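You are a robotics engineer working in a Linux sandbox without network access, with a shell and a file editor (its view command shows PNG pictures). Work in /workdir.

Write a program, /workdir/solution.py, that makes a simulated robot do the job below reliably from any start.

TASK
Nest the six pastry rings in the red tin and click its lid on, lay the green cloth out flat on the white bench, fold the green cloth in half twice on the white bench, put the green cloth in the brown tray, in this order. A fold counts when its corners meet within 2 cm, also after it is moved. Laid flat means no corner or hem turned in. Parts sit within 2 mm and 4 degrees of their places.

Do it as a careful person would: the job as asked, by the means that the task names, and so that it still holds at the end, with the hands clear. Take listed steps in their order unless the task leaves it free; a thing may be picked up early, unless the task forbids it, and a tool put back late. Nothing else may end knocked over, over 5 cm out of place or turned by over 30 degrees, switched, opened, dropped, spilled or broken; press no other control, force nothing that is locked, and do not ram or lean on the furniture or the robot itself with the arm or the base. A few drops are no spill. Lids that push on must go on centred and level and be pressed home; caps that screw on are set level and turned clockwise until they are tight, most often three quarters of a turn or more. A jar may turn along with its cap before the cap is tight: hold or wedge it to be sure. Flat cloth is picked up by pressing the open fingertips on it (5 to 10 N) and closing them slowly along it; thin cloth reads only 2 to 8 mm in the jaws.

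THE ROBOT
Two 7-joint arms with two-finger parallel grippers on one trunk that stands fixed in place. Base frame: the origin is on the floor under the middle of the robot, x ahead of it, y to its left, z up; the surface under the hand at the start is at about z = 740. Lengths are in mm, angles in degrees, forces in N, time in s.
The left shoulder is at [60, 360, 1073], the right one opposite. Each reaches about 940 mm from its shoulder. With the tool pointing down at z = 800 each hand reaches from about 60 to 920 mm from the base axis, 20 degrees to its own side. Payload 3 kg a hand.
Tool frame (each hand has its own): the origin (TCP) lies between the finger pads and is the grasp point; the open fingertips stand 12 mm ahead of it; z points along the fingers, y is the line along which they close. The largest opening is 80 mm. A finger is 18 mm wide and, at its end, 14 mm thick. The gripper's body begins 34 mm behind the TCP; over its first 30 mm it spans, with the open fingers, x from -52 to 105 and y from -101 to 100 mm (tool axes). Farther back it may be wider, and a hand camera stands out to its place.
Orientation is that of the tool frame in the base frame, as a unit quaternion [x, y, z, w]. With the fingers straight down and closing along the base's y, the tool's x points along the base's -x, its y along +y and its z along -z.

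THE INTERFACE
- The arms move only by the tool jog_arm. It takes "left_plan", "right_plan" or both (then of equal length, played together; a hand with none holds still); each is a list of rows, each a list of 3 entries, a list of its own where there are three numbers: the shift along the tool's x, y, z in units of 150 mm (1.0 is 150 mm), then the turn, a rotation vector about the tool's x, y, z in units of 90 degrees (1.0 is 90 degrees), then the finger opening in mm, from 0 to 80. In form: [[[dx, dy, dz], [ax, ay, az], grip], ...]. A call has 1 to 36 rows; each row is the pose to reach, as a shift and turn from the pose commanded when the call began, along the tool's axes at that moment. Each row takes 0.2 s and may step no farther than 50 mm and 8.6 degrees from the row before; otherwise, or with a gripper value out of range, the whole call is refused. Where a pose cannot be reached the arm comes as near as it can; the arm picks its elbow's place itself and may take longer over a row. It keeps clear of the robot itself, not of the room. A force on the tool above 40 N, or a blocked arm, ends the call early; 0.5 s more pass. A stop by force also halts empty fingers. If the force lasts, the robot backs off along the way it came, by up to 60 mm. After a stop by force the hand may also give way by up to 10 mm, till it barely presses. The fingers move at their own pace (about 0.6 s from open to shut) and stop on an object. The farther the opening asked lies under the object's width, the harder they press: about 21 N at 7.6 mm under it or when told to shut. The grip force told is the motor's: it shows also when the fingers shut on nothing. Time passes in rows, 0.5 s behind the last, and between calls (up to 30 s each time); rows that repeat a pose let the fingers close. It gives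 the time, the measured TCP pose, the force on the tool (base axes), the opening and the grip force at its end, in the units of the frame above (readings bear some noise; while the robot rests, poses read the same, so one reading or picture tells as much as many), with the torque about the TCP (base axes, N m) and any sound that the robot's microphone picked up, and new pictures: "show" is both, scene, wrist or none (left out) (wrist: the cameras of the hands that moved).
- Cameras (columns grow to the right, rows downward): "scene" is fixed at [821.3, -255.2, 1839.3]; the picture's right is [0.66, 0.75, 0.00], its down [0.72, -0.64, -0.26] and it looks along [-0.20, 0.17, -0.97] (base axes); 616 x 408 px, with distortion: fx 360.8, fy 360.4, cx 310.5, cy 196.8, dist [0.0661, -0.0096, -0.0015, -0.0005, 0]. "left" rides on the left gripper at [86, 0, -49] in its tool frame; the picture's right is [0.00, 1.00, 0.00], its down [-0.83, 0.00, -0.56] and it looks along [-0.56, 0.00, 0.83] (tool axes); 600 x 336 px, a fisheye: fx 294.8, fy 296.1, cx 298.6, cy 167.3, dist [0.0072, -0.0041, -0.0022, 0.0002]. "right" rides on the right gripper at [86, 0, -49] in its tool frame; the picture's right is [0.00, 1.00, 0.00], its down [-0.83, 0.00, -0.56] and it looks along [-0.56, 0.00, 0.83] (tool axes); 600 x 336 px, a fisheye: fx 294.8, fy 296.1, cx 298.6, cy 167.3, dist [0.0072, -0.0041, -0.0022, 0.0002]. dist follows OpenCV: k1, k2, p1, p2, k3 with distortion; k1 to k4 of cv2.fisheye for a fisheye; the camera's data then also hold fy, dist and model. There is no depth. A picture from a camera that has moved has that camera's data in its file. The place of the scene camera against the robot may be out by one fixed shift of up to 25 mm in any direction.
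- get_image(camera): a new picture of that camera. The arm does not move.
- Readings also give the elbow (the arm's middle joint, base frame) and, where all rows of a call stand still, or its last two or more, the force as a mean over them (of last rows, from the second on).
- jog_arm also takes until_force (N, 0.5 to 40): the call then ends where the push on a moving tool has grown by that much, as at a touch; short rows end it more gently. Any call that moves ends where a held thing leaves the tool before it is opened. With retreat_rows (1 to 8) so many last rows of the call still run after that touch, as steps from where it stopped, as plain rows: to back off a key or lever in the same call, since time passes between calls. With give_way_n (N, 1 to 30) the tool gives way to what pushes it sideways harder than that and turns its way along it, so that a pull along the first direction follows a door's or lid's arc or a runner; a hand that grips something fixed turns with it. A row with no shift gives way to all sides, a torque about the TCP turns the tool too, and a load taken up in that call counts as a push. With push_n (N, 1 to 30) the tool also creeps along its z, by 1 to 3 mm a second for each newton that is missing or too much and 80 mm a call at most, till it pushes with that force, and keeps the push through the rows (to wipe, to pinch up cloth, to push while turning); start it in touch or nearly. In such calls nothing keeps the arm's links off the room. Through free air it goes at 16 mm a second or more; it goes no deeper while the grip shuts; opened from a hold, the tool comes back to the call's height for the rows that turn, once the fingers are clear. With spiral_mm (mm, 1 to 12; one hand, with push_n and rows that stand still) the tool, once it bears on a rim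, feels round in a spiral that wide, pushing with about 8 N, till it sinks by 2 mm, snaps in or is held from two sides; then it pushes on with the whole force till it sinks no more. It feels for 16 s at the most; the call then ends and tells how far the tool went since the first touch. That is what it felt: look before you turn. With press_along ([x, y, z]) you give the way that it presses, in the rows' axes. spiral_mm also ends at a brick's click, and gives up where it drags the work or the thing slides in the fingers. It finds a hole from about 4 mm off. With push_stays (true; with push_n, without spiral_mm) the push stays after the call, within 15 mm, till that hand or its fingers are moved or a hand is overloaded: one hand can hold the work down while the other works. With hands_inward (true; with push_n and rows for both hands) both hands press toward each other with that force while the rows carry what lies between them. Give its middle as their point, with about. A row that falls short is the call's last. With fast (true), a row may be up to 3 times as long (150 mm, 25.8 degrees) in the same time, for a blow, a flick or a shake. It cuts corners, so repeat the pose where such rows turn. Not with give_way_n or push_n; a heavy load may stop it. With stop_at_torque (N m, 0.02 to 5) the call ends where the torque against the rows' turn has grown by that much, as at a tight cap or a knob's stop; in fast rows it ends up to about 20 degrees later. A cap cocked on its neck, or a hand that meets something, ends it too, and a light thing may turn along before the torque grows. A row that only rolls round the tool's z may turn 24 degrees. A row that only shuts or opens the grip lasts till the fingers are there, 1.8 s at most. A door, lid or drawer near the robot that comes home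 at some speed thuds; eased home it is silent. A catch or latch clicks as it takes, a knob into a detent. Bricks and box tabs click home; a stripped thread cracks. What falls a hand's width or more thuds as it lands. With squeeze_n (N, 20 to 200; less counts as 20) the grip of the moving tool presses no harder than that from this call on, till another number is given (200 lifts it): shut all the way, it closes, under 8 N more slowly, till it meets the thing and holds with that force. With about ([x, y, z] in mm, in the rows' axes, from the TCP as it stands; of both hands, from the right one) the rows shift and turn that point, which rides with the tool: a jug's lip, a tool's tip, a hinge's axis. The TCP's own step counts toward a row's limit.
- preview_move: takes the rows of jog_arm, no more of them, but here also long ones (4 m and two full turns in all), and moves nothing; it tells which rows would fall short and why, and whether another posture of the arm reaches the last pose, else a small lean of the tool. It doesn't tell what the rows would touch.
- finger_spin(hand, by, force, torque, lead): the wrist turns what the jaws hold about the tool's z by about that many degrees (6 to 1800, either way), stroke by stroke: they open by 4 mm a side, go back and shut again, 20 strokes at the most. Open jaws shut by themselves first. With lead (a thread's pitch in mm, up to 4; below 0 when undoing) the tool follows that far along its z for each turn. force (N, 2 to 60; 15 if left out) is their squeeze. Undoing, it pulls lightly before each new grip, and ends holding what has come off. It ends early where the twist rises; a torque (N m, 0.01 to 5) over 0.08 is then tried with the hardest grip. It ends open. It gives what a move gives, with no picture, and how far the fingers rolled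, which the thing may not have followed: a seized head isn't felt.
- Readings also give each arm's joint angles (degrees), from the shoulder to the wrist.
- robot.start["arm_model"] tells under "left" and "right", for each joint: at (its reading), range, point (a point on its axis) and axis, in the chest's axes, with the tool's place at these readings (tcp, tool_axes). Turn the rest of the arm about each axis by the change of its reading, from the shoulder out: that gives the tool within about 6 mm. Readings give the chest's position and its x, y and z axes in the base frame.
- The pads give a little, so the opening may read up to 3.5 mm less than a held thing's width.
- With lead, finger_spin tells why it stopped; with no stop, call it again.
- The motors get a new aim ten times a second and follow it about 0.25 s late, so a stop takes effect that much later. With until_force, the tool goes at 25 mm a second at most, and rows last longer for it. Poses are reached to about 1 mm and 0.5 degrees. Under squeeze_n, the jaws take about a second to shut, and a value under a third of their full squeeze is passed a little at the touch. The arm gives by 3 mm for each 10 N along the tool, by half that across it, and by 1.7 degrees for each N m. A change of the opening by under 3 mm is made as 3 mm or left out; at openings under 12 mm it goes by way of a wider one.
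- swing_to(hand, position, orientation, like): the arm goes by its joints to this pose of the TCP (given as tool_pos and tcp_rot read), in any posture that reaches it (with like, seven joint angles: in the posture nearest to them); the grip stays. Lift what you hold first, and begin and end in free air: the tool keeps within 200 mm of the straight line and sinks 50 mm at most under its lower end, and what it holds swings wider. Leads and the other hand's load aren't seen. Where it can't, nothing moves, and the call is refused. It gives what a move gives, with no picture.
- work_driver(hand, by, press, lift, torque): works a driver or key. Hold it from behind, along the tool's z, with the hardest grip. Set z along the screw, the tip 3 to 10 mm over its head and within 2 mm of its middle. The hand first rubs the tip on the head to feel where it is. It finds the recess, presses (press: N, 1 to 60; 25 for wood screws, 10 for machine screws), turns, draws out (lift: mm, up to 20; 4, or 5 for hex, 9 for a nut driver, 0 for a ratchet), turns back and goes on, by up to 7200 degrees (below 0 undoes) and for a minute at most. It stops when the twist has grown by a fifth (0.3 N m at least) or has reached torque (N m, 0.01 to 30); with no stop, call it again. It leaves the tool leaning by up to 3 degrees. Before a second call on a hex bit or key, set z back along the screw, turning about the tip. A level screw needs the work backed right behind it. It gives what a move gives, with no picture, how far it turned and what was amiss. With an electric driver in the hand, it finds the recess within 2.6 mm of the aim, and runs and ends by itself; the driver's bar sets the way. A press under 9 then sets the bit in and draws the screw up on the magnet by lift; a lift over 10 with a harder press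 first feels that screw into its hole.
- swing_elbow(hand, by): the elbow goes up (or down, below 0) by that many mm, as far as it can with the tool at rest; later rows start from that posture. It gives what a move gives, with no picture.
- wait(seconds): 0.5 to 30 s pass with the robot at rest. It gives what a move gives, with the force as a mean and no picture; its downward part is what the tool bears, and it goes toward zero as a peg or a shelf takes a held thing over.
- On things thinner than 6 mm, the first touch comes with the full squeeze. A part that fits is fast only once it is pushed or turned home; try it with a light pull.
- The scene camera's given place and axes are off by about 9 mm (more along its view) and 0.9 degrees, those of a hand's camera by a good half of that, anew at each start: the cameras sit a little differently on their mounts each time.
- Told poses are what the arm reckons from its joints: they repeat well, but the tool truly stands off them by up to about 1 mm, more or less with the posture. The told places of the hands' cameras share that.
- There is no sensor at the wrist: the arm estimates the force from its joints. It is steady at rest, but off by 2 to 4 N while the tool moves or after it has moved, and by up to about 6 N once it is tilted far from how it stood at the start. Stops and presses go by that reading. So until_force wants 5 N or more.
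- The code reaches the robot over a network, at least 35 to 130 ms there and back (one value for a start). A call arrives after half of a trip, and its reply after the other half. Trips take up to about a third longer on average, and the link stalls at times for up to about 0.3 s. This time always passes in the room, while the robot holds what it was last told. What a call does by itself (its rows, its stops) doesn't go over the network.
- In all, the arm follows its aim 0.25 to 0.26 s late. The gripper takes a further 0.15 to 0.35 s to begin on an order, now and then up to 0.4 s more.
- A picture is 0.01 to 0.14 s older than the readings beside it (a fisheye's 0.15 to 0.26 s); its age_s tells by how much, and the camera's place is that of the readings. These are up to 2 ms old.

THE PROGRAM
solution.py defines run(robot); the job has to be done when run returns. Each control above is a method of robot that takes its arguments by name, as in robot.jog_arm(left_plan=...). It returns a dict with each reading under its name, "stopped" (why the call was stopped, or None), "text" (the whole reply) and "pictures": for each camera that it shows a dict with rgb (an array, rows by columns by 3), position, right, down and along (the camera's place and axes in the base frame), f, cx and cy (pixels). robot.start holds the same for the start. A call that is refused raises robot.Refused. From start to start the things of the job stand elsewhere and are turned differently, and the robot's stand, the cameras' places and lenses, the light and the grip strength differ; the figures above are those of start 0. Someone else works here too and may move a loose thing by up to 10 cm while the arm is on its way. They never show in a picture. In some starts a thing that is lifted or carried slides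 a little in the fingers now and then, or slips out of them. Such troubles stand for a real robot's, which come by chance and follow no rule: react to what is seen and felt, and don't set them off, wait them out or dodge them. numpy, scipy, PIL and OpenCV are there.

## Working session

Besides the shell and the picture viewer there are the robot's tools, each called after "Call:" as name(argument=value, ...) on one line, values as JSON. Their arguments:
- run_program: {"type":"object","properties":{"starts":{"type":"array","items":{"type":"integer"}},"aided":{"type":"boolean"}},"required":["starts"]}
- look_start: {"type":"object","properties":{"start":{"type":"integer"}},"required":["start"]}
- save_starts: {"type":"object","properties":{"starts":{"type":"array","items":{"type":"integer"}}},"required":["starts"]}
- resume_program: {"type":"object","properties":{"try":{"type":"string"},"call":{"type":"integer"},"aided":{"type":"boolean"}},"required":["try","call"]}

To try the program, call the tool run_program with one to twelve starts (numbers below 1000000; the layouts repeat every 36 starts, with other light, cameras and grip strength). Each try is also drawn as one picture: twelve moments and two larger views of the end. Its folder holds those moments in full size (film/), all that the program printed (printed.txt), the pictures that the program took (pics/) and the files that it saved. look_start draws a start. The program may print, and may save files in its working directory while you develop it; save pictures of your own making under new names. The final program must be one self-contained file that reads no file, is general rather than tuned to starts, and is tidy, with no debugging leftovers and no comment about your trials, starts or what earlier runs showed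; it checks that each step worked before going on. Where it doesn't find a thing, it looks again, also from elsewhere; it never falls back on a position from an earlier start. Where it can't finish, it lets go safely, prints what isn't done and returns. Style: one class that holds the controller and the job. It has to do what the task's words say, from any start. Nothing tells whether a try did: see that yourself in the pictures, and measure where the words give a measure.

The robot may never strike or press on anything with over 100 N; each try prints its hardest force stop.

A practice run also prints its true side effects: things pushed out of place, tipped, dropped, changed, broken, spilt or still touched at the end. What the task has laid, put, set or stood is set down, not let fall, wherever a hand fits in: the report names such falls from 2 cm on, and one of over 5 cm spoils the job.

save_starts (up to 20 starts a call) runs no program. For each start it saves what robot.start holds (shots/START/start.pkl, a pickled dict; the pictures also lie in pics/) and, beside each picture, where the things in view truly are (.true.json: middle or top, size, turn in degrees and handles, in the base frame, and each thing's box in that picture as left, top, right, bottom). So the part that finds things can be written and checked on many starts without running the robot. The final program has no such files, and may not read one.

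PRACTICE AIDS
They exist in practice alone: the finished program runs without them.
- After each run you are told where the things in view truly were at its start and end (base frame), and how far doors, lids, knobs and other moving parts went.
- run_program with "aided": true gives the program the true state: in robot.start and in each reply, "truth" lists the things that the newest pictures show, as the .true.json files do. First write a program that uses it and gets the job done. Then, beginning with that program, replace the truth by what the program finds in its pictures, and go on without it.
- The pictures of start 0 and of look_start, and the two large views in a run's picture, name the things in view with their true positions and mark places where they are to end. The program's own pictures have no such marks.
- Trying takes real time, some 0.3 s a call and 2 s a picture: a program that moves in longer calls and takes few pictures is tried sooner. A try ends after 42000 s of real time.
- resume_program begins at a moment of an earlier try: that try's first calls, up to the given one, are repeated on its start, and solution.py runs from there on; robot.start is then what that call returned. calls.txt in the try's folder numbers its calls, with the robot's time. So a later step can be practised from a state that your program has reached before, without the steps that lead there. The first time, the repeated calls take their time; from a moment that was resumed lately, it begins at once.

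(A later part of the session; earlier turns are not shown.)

```bash
cd /workdir && wc -l src/*.py dev/*.py && cat build.sh
```

```text
   442 src/10_head.py
   225 src/20_cloth_vision.py
   167 src/30_control.py
   429 src/40_rings.py
    92 src/50_room.py
   315 src/60_cloth.py
    95 src/70_fold.py
    61 dev/base.py
    17 dev/bite.py
    22 dev/c1.py
    24 dev/c2.py
    61 dev/c3.py
     8 dev/c4.py
    19 dev/c5.py
    79 dev/cd.py
    14 dev/cl.py
    45 dev/dev.py
    23 dev/e1.py
    28 dev/e2.py
    13 dev/e3.py
    10 dev/e4.py
    29 dev/kin.py
    16 dev/off.py
    15 dev/p1.py
    28 dev/p2.py
     2 dev/r4.py
    12 dev/t1.py
    25 dev/t10.py
    15 dev/t11.py
    26 dev/t12.py
    29 dev/t2.py
    39 dev/t3.py
    22 dev/t4.py
    16 dev/t5.py
    25 dev/t6.py
    20 dev/t7.py
    11 dev/t8.py
    23 dev/t9.py
  2542 total
#!/bin/bash
cd /workdir
if [ -n "$1" ]; then cat src/[1-8]*.py dev/dev.py "$@" > solution.py; else cat src/*.py > solution.py; fi
python3 -m py_compile solution.py && date
```

```bash
cd /workdir && cat src/10_head.py src/20_cloth_vision.py
```

```text
"""Nest the pastry rings, close the tin, then spread, fold and stow the cloth.

Lengths are in mm and angles in degrees, in the robot's base frame.  A pose is
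[x, y, z, yaw, tilt, roll]: all angles zero is the tool pointing down with its
camera on the robot's side, and a positive tilt raises the camera's side.
"""
from collections import namedtuple
from itertools import permutations
from types import SimpleNamespace

import cv2
import numpy as np
from scipy.ndimage import gaussian_filter1d, minimum_filter1d
from scipy.optimize import least_squares
from scipy.spatial.transform import Rotation

LEFT, RIGHT = "left", "right"
HANDS = (LEFT, RIGHT)
SIDE = {LEFT: 1, RIGHT: -1}
OTHER = {LEFT: RIGHT, RIGHT: LEFT}
DOWN = np.diag([-1.0, 1.0, -1.0])
UP = np.array([0.0, 0.0, 1.0])

BENCH_Z = 740.0
TIP = 12.0                  # fingertips ahead of the TCP
CAMERA = np.array([86.0, 0.0, -49.0])       # a hand's camera, in its tool frame
TILTS = (0, 10, 19, 27)     # a leaning hand reaches farther
TIN_FLOOR = 3.0
LID_SEAT = 10.0             # the closed lid's lower edge above the bench
KNOB_TOP = 49.0
KNOB = 22.0
SAFE_Z = 880.0              # a hand at this height clears all that lies on the bench

LENGTH, BREADTH = 490.0, 350.0      # of the cloth
DIAGONAL = float(np.hypot(LENGTH, BREADTH))
PRESS_Z = BENCH_Z + TIP     # the TCP when the fingertips touch the bench
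CORNER_DEPTH = 34.0         # how far from its tip a corner is pinched
INSET = CORNER_DEPTH / np.sqrt(2)       # and how far that is from its hems
MARGIN = 6.0                # how far the lower layer stands out at one corner after the first fold
LAYER = 3.0                 # the height that a layer of cloth adds
LEAST_GAP = 1.3             # between fingers that hold cloth
TRAY = (320.0, 250.0)
TRAY_FLOOR_Z, TRAY_RIM_Z = BENCH_Z + 4, BENCH_Z + 30

CELL = 2.0                  # maps of the bench: rows along x, columns along y
MAP_ORIGIN = np.array([150.0, -760.0])
MAP_SHAPE = (460, 720)

# Hue range and least saturation of each colour, after white balance.
COLOURS = {
    "teal": (168, 205, 0.25), "pink": (322, 352, 0.22), "orange": (11, 29, 0.42),
    "yellow": (33, 58, 0.30), "green": (95, 134, 0.20), "purple": (245, 290, 0.20),
    "red": (350, 370, 0.36), "brown": (0, 34, 0.19), "cloth": (115, 166, 0.17),
}
# Colour, radius and height of the round things; for the tin, of its red band.
ROUND = {
    "teal": ("teal", 11.4, 30.0), "pink": ("pink", 14.8, 30.0),
    "orange": ("orange", 18.3, 30.0), "yellow": ("yellow", 21.8, 30.0),
    "green": ("green", 25.3, 30.0), "purple": ("purple", 28.8, 30.0),
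    "lid": ("red", 36.4, 28.4), "tin": ("red", 36.1, 10.3),
}
RINGS = ("teal", "pink", "orange", "yellow", "green", "purple")

# Both hands at once: their middle, the heading of the line from the right hand to the left,
# their distance, how far each is turned toward the other, and how far both lean about the line.
Pair = namedtuple("Pair", "x y z line span left_toe right_toe pitch", defaults=(90.0, 90.0, 0.0))

# How a corner is pinched: how far the hand is turned toward the other, and how far its fingers open.
Grip = namedtuple("Grip", "toe opening")
ONE_LAYER, TWO_LAYERS, CREASE_END = Grip(45.0, 46.0), Grip(45.0, 80.0), Grip(90.0, 48.0)


class Failed(Exception):
    """A step of the job could not be done."""


# ---------------------------------------------------------------- geometry

def unit(v):
    v = np.asarray(v, float)
    return v / np.maximum(np.linalg.norm(v, axis=-1, keepdims=True), 1e-9)


def heading(v):
    return float(np.degrees(np.arctan2(v[1], v[0])))


def direction(angle):
    return np.array([np.cos(np.radians(angle)), np.sin(np.radians(angle))])


def across(v):
    """The plane vector v turned a quarter turn to the left."""
    return np.array([-v[1], v[0]])


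def wrap(angle, period=360.0):
    return (angle + period / 2) % period - period / 2


def pose_at(xy, z, yaw=0.0, tilt=0.0, roll=0.0):
    return np.array([xy[0], xy[1], z, yaw, tilt, roll], float)


def raised(pose, z):
    return np.r_[pose[:2], z, pose[3:]]


def shifted(pose, by):
    return pose + np.r_[by, np.zeros(6 - len(by))]


def tool_axes(pose):
    """The tool's axes in the base frame, as columns."""
    (sa, sb, sc), (ca, cb, cc) = np.sin(np.radians(pose[3:])), np.cos(np.radians(pose[3:]))
    return np.array([[ca * cb, ca * sb * sc - sa * cc, ca * sb * cc + sa * sc],
                     [sa * cb, sa * sb * sc + ca * cc, sa * sb * cc - ca * sc],
                     [-sb, cb * sc, cb * cc]]) @ DOWN


def turned(pose, pivot, angle):
    """A pose leaned by an angle about a level axis through its TCP."""
    turn = Rotation.from_rotvec(np.r_[pivot, 0.0] * angle, degrees=True).as_matrix()
    yaw, tilt, roll = Rotation.from_matrix(turn @ tool_axes(pose) @ DOWN).as_euler("ZYX", degrees=True)
    return np.r_[pose[:3], pose[3] + wrap(yaw - pose[3]), tilt, roll]


def underside(pose):
    """The height of the lowest corner of the gripper's body."""
    body = np.array([[x, y, -34.0] for x in (-52, 105) for y in (-100, 100)])
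    return pose[2] + (body @ tool_axes(pose)[2]).min()


# ---------------------------------------------------------------- pictures

def lens_angle(shot, theta):
    k, t2 = shot.dist, theta * theta
    return theta * (1 + t2 * (k[0] + t2 * (k[1] + t2 * (k[2] + t2 * k[3]))))


def project(shot, points):
    """Pixels at which a hand camera sees points."""
    local = (np.asarray(points, float) - shot.eye) @ shot.axes.T
    radial = np.maximum(np.hypot(local[..., 0], local[..., 1]), 1e-9)
    scale = lens_angle(shot, np.minimum(np.arctan2(radial, local[..., 2]), 1.6)) / radial
    return local[..., :2] * scale[..., None] * shot.focal + shot.centre


def unproject(shot, pixels, z):
    """Where the rays through pixels meet the level z."""
    plane = (np.asarray(pixels, float) - shot.centre) / shot.focal
    seen = np.maximum(np.linalg.norm(plane, axis=-1), 1e-9)
    theta = seen
    for _ in range(4):
        theta = theta + seen - lens_angle(shot, theta)
    rays = np.concatenate([plane * (np.sin(theta) / seen)[..., None],
                           np.cos(theta)[..., None]], axis=-1) @ shot.axes
    return shot.eye + rays * ((z - shot.eye[2]) / np.minimum(rays[..., 2:], -1e-3))


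def sample(image, pixels, outside=0.0):
    """An image's values at pixels, interpolated."""
    flat = np.asarray(pixels, np.float32).reshape(-1, 2)
    rows = np.resize(flat, (-(-len(flat) // 512), 512, 2))
    values = cv2.remap(image, rows, None, cv2.INTER_LINEAR,
                       borderMode=cv2.BORDER_CONSTANT, borderValue=outside)
    return values.ravel()[:len(flat)].reshape(np.shape(pixels)[:-1])


def correct_mount(shot, offset):
    """Applies a calibration: the mount's shift and turn, and how far blur moves an edge."""
    shot.eye = shot.told_eye + offset[:3] @ shot.told_axes
    shot.axes = Rotation.from_rotvec(offset[3:6], degrees=True).as_matrix() @ shot.told_axes
    shot.fringe = offset[6]


def bench_tint(rgb):
    """The colour cast of a picture that shows mostly bench."""
    pixels = rgb[20:240:4, 60:-60:4].reshape(-1, 3).astype(np.float32) + 1
    pixels = pixels[pixels.mean(axis=1) > np.percentile(pixels.mean(axis=1), 55)]
    return np.median(pixels / pixels.mean(axis=1, keepdims=True), axis=0)


def make_shot(picture, hand, pose, gap, tint, offset):
    """A hand camera's picture, white-balanced, with its geometry and blind spots."""
    rgb = cv2.GaussianBlur(picture["rgb"].astype(np.float32), (0, 0), 0.7) / tint
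    hsv = cv2.cvtColor((rgb / 255).astype(np.float32), cv2.COLOR_RGB2HSV)
    light = (picture["rgb"] / (255 * tint)).astype(np.float32) ** 2.2
    shot = SimpleNamespace(
        purity=cv2.GaussianBlur(np.ptp(light, axis=2), (0, 0), 0.7) * 400,
        hand=hand, pose=pose, hue=hsv[..., 0], saturation=hsv[..., 1],
        chroma=np.ptp(rgb, axis=2).astype(np.float32), grey=rgb.mean(axis=2).astype(np.float32),
        told_eye=np.array(picture["position"], float),
        told_axes=np.array([picture["right"], picture["down"], picture["along"]], float),
        focal=np.array([picture["f"], picture["fy"]]), dist=picture["dist"],
        centre=np.array([picture["cx"], picture["cy"]]), masks={}, lookups={})
    correct_mount(shot, offset)
    blind = np.zeros(shot.hue.shape, np.uint8)
    for side in (-1, 1):
        finger = np.array([[x, side * (gap / 2 + y), z] for x in (-11, 11)
                           for y, z in ((0, 13), (15, 13), (0, -14), (20, -6), (42, -34))])
        hull = cv2.convexHull(project(shot, pose[:3] + finger @ tool_axes(pose).T).astype(np.int32))
        cv2.fillConvexPoly(blind, hull, 1)
    blind = cv2.dilate(blind, np.ones((3, 3), np.uint8), iterations=5 if offset.any() else 16)
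    rows, columns = np.indices(blind.shape)
    blind[np.hypot(columns - shot.centre[0], rows - shot.centre[1]) > 305] = 1
    shot.visible = (1 - blind).astype(np.float32)
    return shot


def colour_mask(shot, colour):
    if colour not in shot.masks:
        low, high, saturation = COLOURS[colour]
        mask = ((shot.hue - low) % 360 < high - low) & (shot.saturation > saturation)
        shot.masks[colour] = (mask & (shot.chroma > 5)).astype(np.float32)
    return shot.masks[colour]


def to_cells(xy):
    """Map pixels (column, row) of places on the bench."""
    return ((np.asarray(xy)[..., :2] - MAP_ORIGIN) / CELL)[..., ::-1]


def to_bench(cells):
    return np.asarray(cells, float)[..., ::-1] * CELL + MAP_ORIGIN


def map_of(shot, image, z=BENCH_Z + 2):
    """An image of a shot, laid out on the bench's map."""
    if z not in shot.lookups:
        xy = to_bench(np.indices(MAP_SHAPE)[::-1].transpose(1, 2, 0))
        shot.lookups[z] = project(shot, np.dstack([xy, np.full(MAP_SHAPE, z)])).astype(np.float32)
    return cv2.remap(image, shot.lookups[z], None, cv2.INTER_LINEAR)


def disc(size):
    return cv2.getStructuringElement(cv2.MORPH_ELLIPSE, (size, size))


# ---------------------------------------------------------------- round things

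def label(name):
    return name + " ring" if name in RINGS else name


def width(name):
    """How wide a thing is where it is held."""
    return KNOB if name == "lid" else 2 * ROUND[name][1]


def hold_height(name):
    """The TCP above the foot of a held thing."""
    return 47.0 if name == "lid" else 32.0


def close_views(grasp):
    """Poses above a grasp, to either side, from which the camera sees the thing's wall well."""
    axes = tool_axes(grasp)
    behind = np.linalg.norm((axes @ CAMERA)[:2])
    aside = np.sqrt(max(0.0, (84 + 1.2 * grasp[4]) ** 2 - behind ** 2))
    return [shifted(grasp, side * axes[:, 1] + 48 * UP) for side in {-aside, aside}]


def sight(shot, point):
    """The level direction in which a camera sees a point."""
    return unit((point - shot.eye) * [1, 1, 0])


def cross_bearings(shots, readings, point=None):
    """A vector, and the error along the line of sight that its readings in several shots share."""
    sights = [sight(shot, readings[0] if point is None else point) for shot in shots]
    terms = np.vstack([np.c_[np.eye(3), along] for along in sights])
    solution = np.linalg.lstsq(terms, np.ravel(readings), rcond=None)[0]
    return np.r_[solution[:2], readings[0][2]], solution[3]


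def outline(shot, name, foot, axis=UP):
    """Points on a round thing's silhouette, from its foot, and their normals in the picture."""
    _, radius, height = ROUND[name]
    first = unit(np.cross(axis, [0.3, 1.0, 0.7]))
    angles = np.linspace(0, 2 * np.pi, 64, endpoint=False)[:, None]
    radial = np.cos(angles) * first + np.sin(angles) * np.cross(axis, first)
    view = shot.eye - foot
    along = view @ axis
    facing = radial @ view > radius
    on_foot = facing if along > 0 else ~facing
    on_top = ~facing if along > height else facing
    if 0 < along <= height:
        on_foot = on_top = facing
    if name == "tin":
        on_top = np.zeros_like(facing)
    nested = name in RINGS and abs(foot[2] - BENCH_Z - TIN_FLOOR) < 1e-6
    if nested:                              # the tin hides the lower part of the wall
        on_foot = np.zeros_like(facing)
    points = [radial[on_foot] * radius, radial[on_top] * radius + axis * height]
    tangents = [np.cross(axis, radial[on_foot]), np.cross(axis, radial[on_top])]
    level = view - along * axis
    if np.linalg.norm(level) > radius + 1:
        cosine = radius / np.linalg.norm(level)
        steps = np.arange(17.5 if nested else 2.5, height - 1, 3.0)[:, None]
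        for side in (-1, 1):
            edge = cosine * unit(level) + side * np.sqrt(1 - cosine ** 2) * np.cross(axis, unit(level))
            points.append(edge * radius + steps * axis)
            tangents.append(np.tile(axis, (len(steps), 1)))
    points, tangents = np.vstack(points), np.vstack(tangents)
    pixels = project(shot, foot + points)
    normals = unit(project(shot, foot + points + 0.2 * tangents) - pixels)[:, ::-1] * [1, -1]
    outward = pixels - project(shot, foot + axis * height / 2)
    return points, normals * np.sign((normals * outward).sum(axis=1))[:, None]


def find_edges(shot, name, foot, axis=UP, reach=4.0):
    """Pairs a thing's silhouette with the edges of its colour in the picture."""
    points, normals = outline(shot, name, foot, axis)
    if len(points) < 8:
        return SimpleNamespace(points=points[:0], normals=normals[:0], pixels=normals[:0], seen=0)
    pixels = project(shot, foot + points)
    steps = np.arange(-reach - 3, reach + 3.1, 0.5)
    lines = pixels[:, None] + steps[:, None] * normals[:, None]
    seen = sample(shot.visible, lines[:, [len(steps) // 2 - 6, len(steps) // 2 + 6]]).min(axis=1) > 0.9
    total = np.cumsum(sample(colour_mask(shot, ROUND[name][0]), lines), axis=1)
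    drop = (2 * total[:, 4:-4] - total[:, :-8] - total[:, 8:]) / 4
    best = np.argmax(drop - 0.02 * np.abs(steps[4:-4]), axis=1)
    rows = np.arange(len(points))
    chroma = sample(shot.purity, lines)
    window = np.clip(best[:, None] + np.arange(-1, 9), 0, len(steps) - 2)
    fall = np.maximum(chroma[rows[:, None], window] - chroma[rows[:, None], window + 1], 0) ** 2
    shift = ((steps[window] + 0.25) * fall).sum(axis=1) / np.maximum(fall.sum(axis=1), 1e-6)
    found = pixels + shift[:, None] * normals
    good = seen & (drop[rows, best] > 0.5) & (fall.sum(axis=1) > 0.02) & (sample(shot.visible, found) > 0.9)
    return SimpleNamespace(points=points[good], normals=normals[good], pixels=found[good],
                           seen=int(seen.sum()))


def edge_errors(shot, edges, foot, turn=None):
    points = edges.points if turn is None else edges.points @ turn.T
    return ((project(shot, foot + points) - edges.pixels) * edges.normals).sum(axis=1) + shot.fringe


def fit_round(shot, name, foot, shifts=np.eye(3)[:2], axis=UP, hinges=(), reaches=(6, 3, 2)):
    """Fits a round thing's silhouette; it may shift along `shifts` and turn about `hinges`."""
    foot, count = np.array(foot, float), len(shifts)
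    hinges = np.reshape(hinges, (-1, 3))
< truncated lines 344-381 >
...t, guess + grid[:, None] + points[::2])
        margin = max(1.2, 0.6 * (span[1] - span[0]) * shot.focal[0] / np.linalg.norm(guess - shot.eye))
        score = (sample(mask, pixels - margin * normals[::2])
                 * (1 - sample(mask, pixels + margin * normals[::2], 1.0))).sum(axis=1)
        fit = fit_round(shot, name, guess + grid[np.argmax(score)], reaches=(3 * margin + 2, 3, 2))
        if name == "tin" and sample(mask, project(shot, fit.foot + 20 * UP)) > 0.5:
            continue
        if fit.match > 0.45:
            fits.append(fit)
    return sorted(fits, key=lambda fit: -fit.match)


def detect_lying(shot, name):
    """The best fit of a ring that lies on its side, or None."""
    colour, radius, height = ROUND[name]
    mask = (colour_mask(shot, colour) * shot.visible).astype(np.uint8)
    _, _, stats, centres = cv2.connectedComponentsWithStats(cv2.dilate(mask, np.ones((5, 5), np.uint8)))
    fits = []
    for index in 1 + np.argsort(-stats[1:, cv2.CC_STAT_AREA])[:2]:
        middle = unproject(shot, centres[index], BENCH_Z + radius)
        if stats[index, cv2.CC_STAT_AREA] > 80 and np.linalg.norm(middle - shot.eye) < 600:
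            for angle in range(0, 180, 20):
                axis = np.r_[direction(angle), 0.0]
                fits.append(fit_round(shot, name, middle - axis * height / 2, axis=axis, hinges=[UP],
                                      reaches=(12, 6, 3, 2)))
    return max((fit for fit in fits if fit.match > 0.65), key=lambda fit: fit.match, default=None)


def hide_round(shot, name, foot, axis):
    """Marks what a round thing covers in a picture as not visible."""
    hull = cv2.convexHull(project(shot, foot + outline(shot, name, foot, axis)[0]).astype(np.int32))
    cv2.fillConvexPoly(shot.visible, hull, 0.0)
    cv2.polylines(shot.visible, [hull], True, 0.0, 5)


def adjust_mounts(shots, places, offsets):
    """Refines the cameras' mounts and the things' places together, from many views."""
    names, hands = list(places), sorted({shot.hand for shot in shots})
    prior = np.tile([0.1] * 3 + [1.0] * 4, len(hands))
    x = np.r_[np.ravel([offsets[hand] for hand in hands]), np.ravel([places[n][:2] for n in names])]

    def unpack(x):
        mounts = dict(zip(hands, x[:len(prior)].reshape(-1, 7)))
        for shot in shots:
            correct_mount(shot, mounts[shot.hand])
        return mounts, {n: np.r_[xy, BENCH_Z] for n, xy in zip(names, x[len(prior):].reshape(-1, 2))}

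    def errors(x):
        feet = unpack(x)[1]
        return np.concatenate([edge_errors(shot, edges, feet[name]) for shot, name, edges in pairs]
                              + [prior * x[:len(prior)], 0.01 * (x - first)])

    for slack in (25, 6):
        feet, pairs, first = unpack(x)[1], [], x.copy()
        for shot in shots:
            for name in names:
                fit = fit_round(shot, name, feet[name], reaches=(12, 4, 2))
                if fit.match > 0.6 and name != "tin" and np.linalg.norm(fit.foot - feet[name]) < slack:
                    pairs.append((shot, name, find_edges(shot, name, fit.foot, reach=2)))
        result = least_squares(errors, x, loss="soft_l1", f_scale=0.5, max_nfev=30, x_scale="jac")
        x = result.x
    return unpack(x)


# ---------------------------------------------------------------- the cloth in pictures

def colour_map(shots, colour, z=BENCH_Z + 2):
    """The map cells that have a colour, and those that are seen at all."""
    seen = sum(map_of(shot, shot.visible, z) for shot in shots)
    coloured = sum(map_of(shot, colour_mask(shot, colour) * shot.visible, z) for shot in shots)
    mask = (coloured > np.maximum(0.5 * seen, 0.3)).astype(np.uint8)
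    mask = cv2.morphologyEx(cv2.morphologyEx(mask, cv2.MORPH_OPEN, disc(3)), cv2.MORPH_CLOSE, disc(3))
    return mask, seen > 0.5


def border(mask):
    """The outline, anticlockwise in even steps, of a map's largest patch; None if that is small."""
    contours = cv2.findContours(mask, cv2.RETR_EXTERNAL, cv2.CHAIN_APPROX_NONE)[0]
    contour = max(contours, key=cv2.contourArea, default=None)
    if contour is None or cv2.contourArea(contour) * CELL ** 2 < 4000:
        return None
    points = to_bench(contour[:, 0])
    points = gaussian_filter1d(points, 1.2, axis=0, mode="wrap")
    if area(points) < 0:
        points = points[::-1]
    closed = np.vstack([points, points[:1]])
    run = np.r_[0, np.cumsum(np.linalg.norm(np.diff(closed, axis=0), axis=1))]
    steps = np.arange(0, run[-1] - 1, CELL)
    points = np.c_[np.interp(steps, run, closed[:, 0]), np.interp(steps, run, closed[:, 1])]
    tangents = unit(np.roll(points, -2, axis=0) - np.roll(points, 2, axis=0))
    return points + 0.45 * CELL * tangents[:, ::-1] * [1, -1]


def cross(a, b):
    return a[..., 0] * b[..., 1] - a[..., 1] * b[..., 0]


def area(points):
    return cross(points, np.roll(points, -1, axis=0)).sum() / 2


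def fit_line(points):
    """A point on the line through these points, and its direction from the first to the last."""
    middle = points.mean(axis=0)
    along = np.linalg.svd(points - middle)[2][0]
    return middle, along * np.sign((points[-1] - points[0]) @ along)


def meet(first, second):
    """Where two lines cross."""
    return first[0] + first[1] * cross(second[0] - first[0], second[1]) / cross(first[1], second[1])


def find_corners(points):
    """The jutting corners of an outline."""
    ahead, behind = (unit(np.roll(points, -step, axis=0) - points) for step in (14, -14))
    angles = np.degrees(np.arctan2(cross(ahead, behind), (ahead * behind).sum(axis=1))) % 360
    corners = []
    for index in np.flatnonzero((angles < 135) & (angles == minimum_filter1d(angles, 29, mode="wrap"))):
        sides = [np.take(points, index + way * np.arange(3, 22), axis=0, mode="wrap") for way in (1, -1)]
        lines = [fit_line(side) for side in sides]
        angle = np.degrees(np.arccos(np.clip(lines[0][1] @ lines[1][1], -1, 1)))
        apex = meet(*lines) if 25 < angle < 150 else points[index]
        blunt = float(np.linalg.norm(apex - points[index]))
        rough = max(np.abs(cross(side - line[0], line[1])).max() for side, line in zip(sides, lines))
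        corners.append(SimpleNamespace(
            tip=apex if blunt < 5 else points[index], angle=angle, blunt=blunt,
            hems=[np.take(points, index + way * np.arange(44), axis=0, mode="wrap") for way in (1, -1)],
            inward=unit(ahead[index] + behind[index]), flaw=blunt + rough + abs(angle - 90) / 4))
    return corners


def nearest(points, places):
    """The points of an outline that are nearest to some places."""
    return points[np.linalg.norm(points - np.asarray(places)[..., None, :], axis=-1).argmin(axis=-1)]


def depth_in(points, xy):
    """How far a place lies inside an outline; below 0, outside."""
    return cv2.pointPolygonTest(points.astype(np.float32), (float(xy[0]), float(xy[1])), True)


def fit_rectangle(points, snap=24.0):
    """The four straight sides that fit an outline; its corners go anticlockwise, a long side first.

    Where the outline has a sharp corner close by, that is taken.
    """
    box = cv2.boxPoints(cv2.minAreaRect(points.astype(np.float32))).astype(float)
    box = box if area(box) > 0 else box[::-1]
    box = np.roll(box, -int(np.linalg.norm(box[1] - box[0]) < np.linalg.norm(box[2] - box[1])), axis=0)
    lines = [fit_line(nearest(points, np.linspace(a, b, 40)[3:-3])) for a, b in zip(box, np.roll(box, -1, axis=0))]
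    corners = box
    if all(cross(lines[i - 1][1], lines[i][1]) > 0.8 for i in range(4)):
        corners = np.array([meet(lines[i - 1], lines[i]) for i in range(4)])
    sharp = [corner for corner in find_corners(points) if abs(corner.angle - 90) < 20 and corner.blunt < 7]
    matches = [[corner.tip for corner in sharp if np.linalg.norm(corner.tip - xy) < snap] for xy in corners]
    corners = np.array([tips[0] if tips else xy for tips, xy in zip(matches, corners)])
    sides = np.roll(corners, -1, axis=0) - corners
    return SimpleNamespace(
        corners=corners, middle=corners.mean(axis=0), axis=wrap(heading(sides[0] - sides[2]), 180),
        lengths=np.linalg.norm(sides[::2], axis=1), breadths=np.linalg.norm(sides[1::2], axis=1),
        rough=max(abs(depth_in(corners, xy)) for xy in points[::3]), sharp=all(matches),
        blunt=np.linalg.norm(nearest(points, corners) - corners, axis=1).max())


def measures(rectangle, length, breadth, under, over):
    """Whether an outline is a clean rectangle whose sides are this long, within a margin."""
    errors = np.r_[rectangle.lengths - length, rectangle.breadths - breadth]
    return -under < errors.min() and errors.max() < over and rectangle.rough < 14 and rectangle.blunt < 20


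def lies_flat(points):
    """Whether an outline is that of the whole cloth, with no corner or hem turned in."""
    rectangle = fit_rectangle(points)
    return area(points) > 0.94 * LENGTH * BREADTH and measures(rectangle, LENGTH, BREADTH, 12, 20) and rectangle.sharp


def ahead(pair, distance, z):
    """A pair shifted forward, square to its line, and set at a height."""
    x, y = np.array(pair[:2]) + distance * direction(pair.line - 90)
    return pair._replace(x=x, y=y, z=z)


def inward(line, hand, toe=45.0):
    """The way into the cloth from the corner that a hand holds, if the cloth lies ahead of this line."""
    return direction(line - 90 - SIDE[hand] * toe)


def rear_corners(points, line):
    """The corners of a rectangle's rear side, which runs along about this line, and that side's heading."""
    corners = fit_rectangle(points).corners
    tips = {hand: corners[np.argmin(corners @ inward(line, hand))] for hand in HANDS}
    return tips, pair_between(tips[LEFT], tips[RIGHT], line).line


def corner_near(shot, xy, way, reach, z=BENCH_Z + 2):
    """The corner of the cloth that lies near a place and leads about this way into the cloth."""
    points = border(colour_map([shot], "cloth", z)[0])
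    corners = [corner for corner in ([] if points is None else find_corners(points))
               if corner.inward @ way > 0.85 and np.linalg.norm(corner.tip - xy) < reach]
    if not corners:
        raise Failed("a corner of the cloth is not where it should be")
    return min(corners, key=lambda corner: np.linalg.norm(corner.tip - xy))


def pinch_place(corner, line, hand, grip):
    """Where to pinch a corner so that the fingers stand on its hems."""
    if grip is CREASE_END:
        return corner.tip + CORNER_DEPTH * direction(line - 90) - SIDE[hand] * 14 * direction(line)
    way, depths = inward(line, hand), np.arange(24.0, 60.0)
    hems = [np.interp(depths, (hem - corner.tip) @ way, (hem - corner.tip) @ across(way)) for hem in corner.hems]
    index = np.argmin(np.abs(np.abs(hems[0] - hems[1]) - max(2 * CORNER_DEPTH, grip.opening + 16)))
    return corner.tip + depths[index] * way + (hems[0][index] + hems[1][index]) / 2 * across(way)


def pair_between(left, right, line):
    """The pair with its fingertips on the bench at these places, along about this line."""
    return Pair(*(left + right) / 2, PRESS_Z, line + wrap(heading(left - right) - line), np.linalg.norm(left - right))


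def long_edges(points):
    """Pairs of corners, the left one first, that may be the ends of one of the cloth's long edges."""
    edges = []
    for left, right in permutations(find_corners(points), 2):
        along = left.tip - right.tip
        if LENGTH - 60 < np.linalg.norm(along) < LENGTH + 20 and abs(heading(along) - 90) < 52:
            beyond = cross(points - right.tip, unit(along))
            way = -np.sign(beyond.mean())           # the side on which the cloth's body is not
            clean, other = sorted((left, right), key=lambda corner: corner.flaw)
            covered = [xy for xy in np.linspace(clean.tip, other.tip, 200) if depth_in(points, xy) > 12]
            edges.append(SimpleNamespace(
                corners={LEFT: left, RIGHT: right}, way=way, flaw=1.5 * clean.flaw + other.flaw,
                overhang=(way * beyond).max(), seam=covered[0] if covered else None,
                along=unit(other.tip - clean.tip), clean=clean))
    return edges


def seam_contrast(shot, start, along):
    """How dark a line a picture shows on the cloth, from near a place on in about this direction."""
    steps, offsets = np.arange(0, 90, 2.0), np.arange(-22, 22.1, 1.0)
    contrasts = []
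    for angle in np.arange(-12, 12.1, 1.5) + heading(along):
        xy = start + steps[:, None, None] * direction(angle) + offsets[:, None] * across(direction(angle))
        pixels = project(shot, np.dstack([xy, np.full(xy.shape[:2], BENCH_Z + 4)]))
        light = np.log(sample(shot.grey, pixels) + 1)
        cloth = sample(colour_mask(shot, "cloth") * shot.visible, pixels) > 0.9
        darkness = (light[:, :-8] + light[:, 8:]) / 2 - light[:, 4:-4]
        contrasts.append((darkness * cloth[:, :-8] * cloth[:, 8:]).mean(axis=0).max())
    return max(contrasts)


def has_moved(shot, points):
    """Whether a picture shows cloth well outside an earlier outline."""
    mask = colour_map([shot], "cloth")[0] & colour_map([shot], "cloth", BENCH_Z + 24)[0]
    around = np.zeros_like(mask)
    cv2.circle(around, tuple(int(v) for v in to_cells(shot.pose)), int(260 / CELL), 1, -1)
    cv2.fillPoly(around, [to_cells(points).astype(np.int32)], 0)
    return cv2.morphologyEx(mask & around, cv2.MORPH_OPEN, disc(7)).sum() * CELL ** 2 > 1200


# ---------------------------------------------------------------- the bench and the tray in pictures

def bench_edge(shots, start, outward):
    """Where the bench ends, going from a place on it in a direction."""
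    steps = np.arange(0, 560, CELL)
    xy = start + steps[:, None, None] * outward + np.arange(-150, 151, 10)[:, None] * across(outward)
    strength = np.zeros(len(steps) - 6)
    for shot in shots:
        pixels = project(shot, np.dstack([xy, np.full(xy.shape[:2], BENCH_Z)]))
        grey, chroma, seen = (sample(image, pixels) for image in (shot.grey, shot.chroma, shot.visible))
        change = (np.abs(grey[6:] - grey[:-6]) + np.abs(chroma[6:] - chroma[:-6])) / (grey[:-6] + 10)
        strength = np.maximum(strength, np.median(change * (seen[6:] * seen[:-6] > 0.9), axis=1))
    return start + steps[np.argmax(strength > min(0.7 * strength.max(), 0.3))] * outward


def detect_tray(shot):
    """The rectangle of the tray's rim, or None."""
    mask = colour_map([shot], "brown", TRAY_RIM_Z)[0]
    _, labels, stats, _ = cv2.connectedComponentsWithStats(cv2.morphologyEx(mask, cv2.MORPH_CLOSE, disc(7)))
    for index in 1 + np.argsort(-stats[1:, cv2.CC_STAT_AREA])[:4]:
        points = border((labels == index).astype(np.uint8))
        if points is not None:
            rectangle = fit_rectangle(points, snap=0)
            if np.abs([rectangle.lengths - TRAY[0], rectangle.breadths - TRAY[1]]).max() < 22:
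                rectangle.axis = 45 + wrap(rectangle.axis - 45, 180)
                return rectangle
    return None
```

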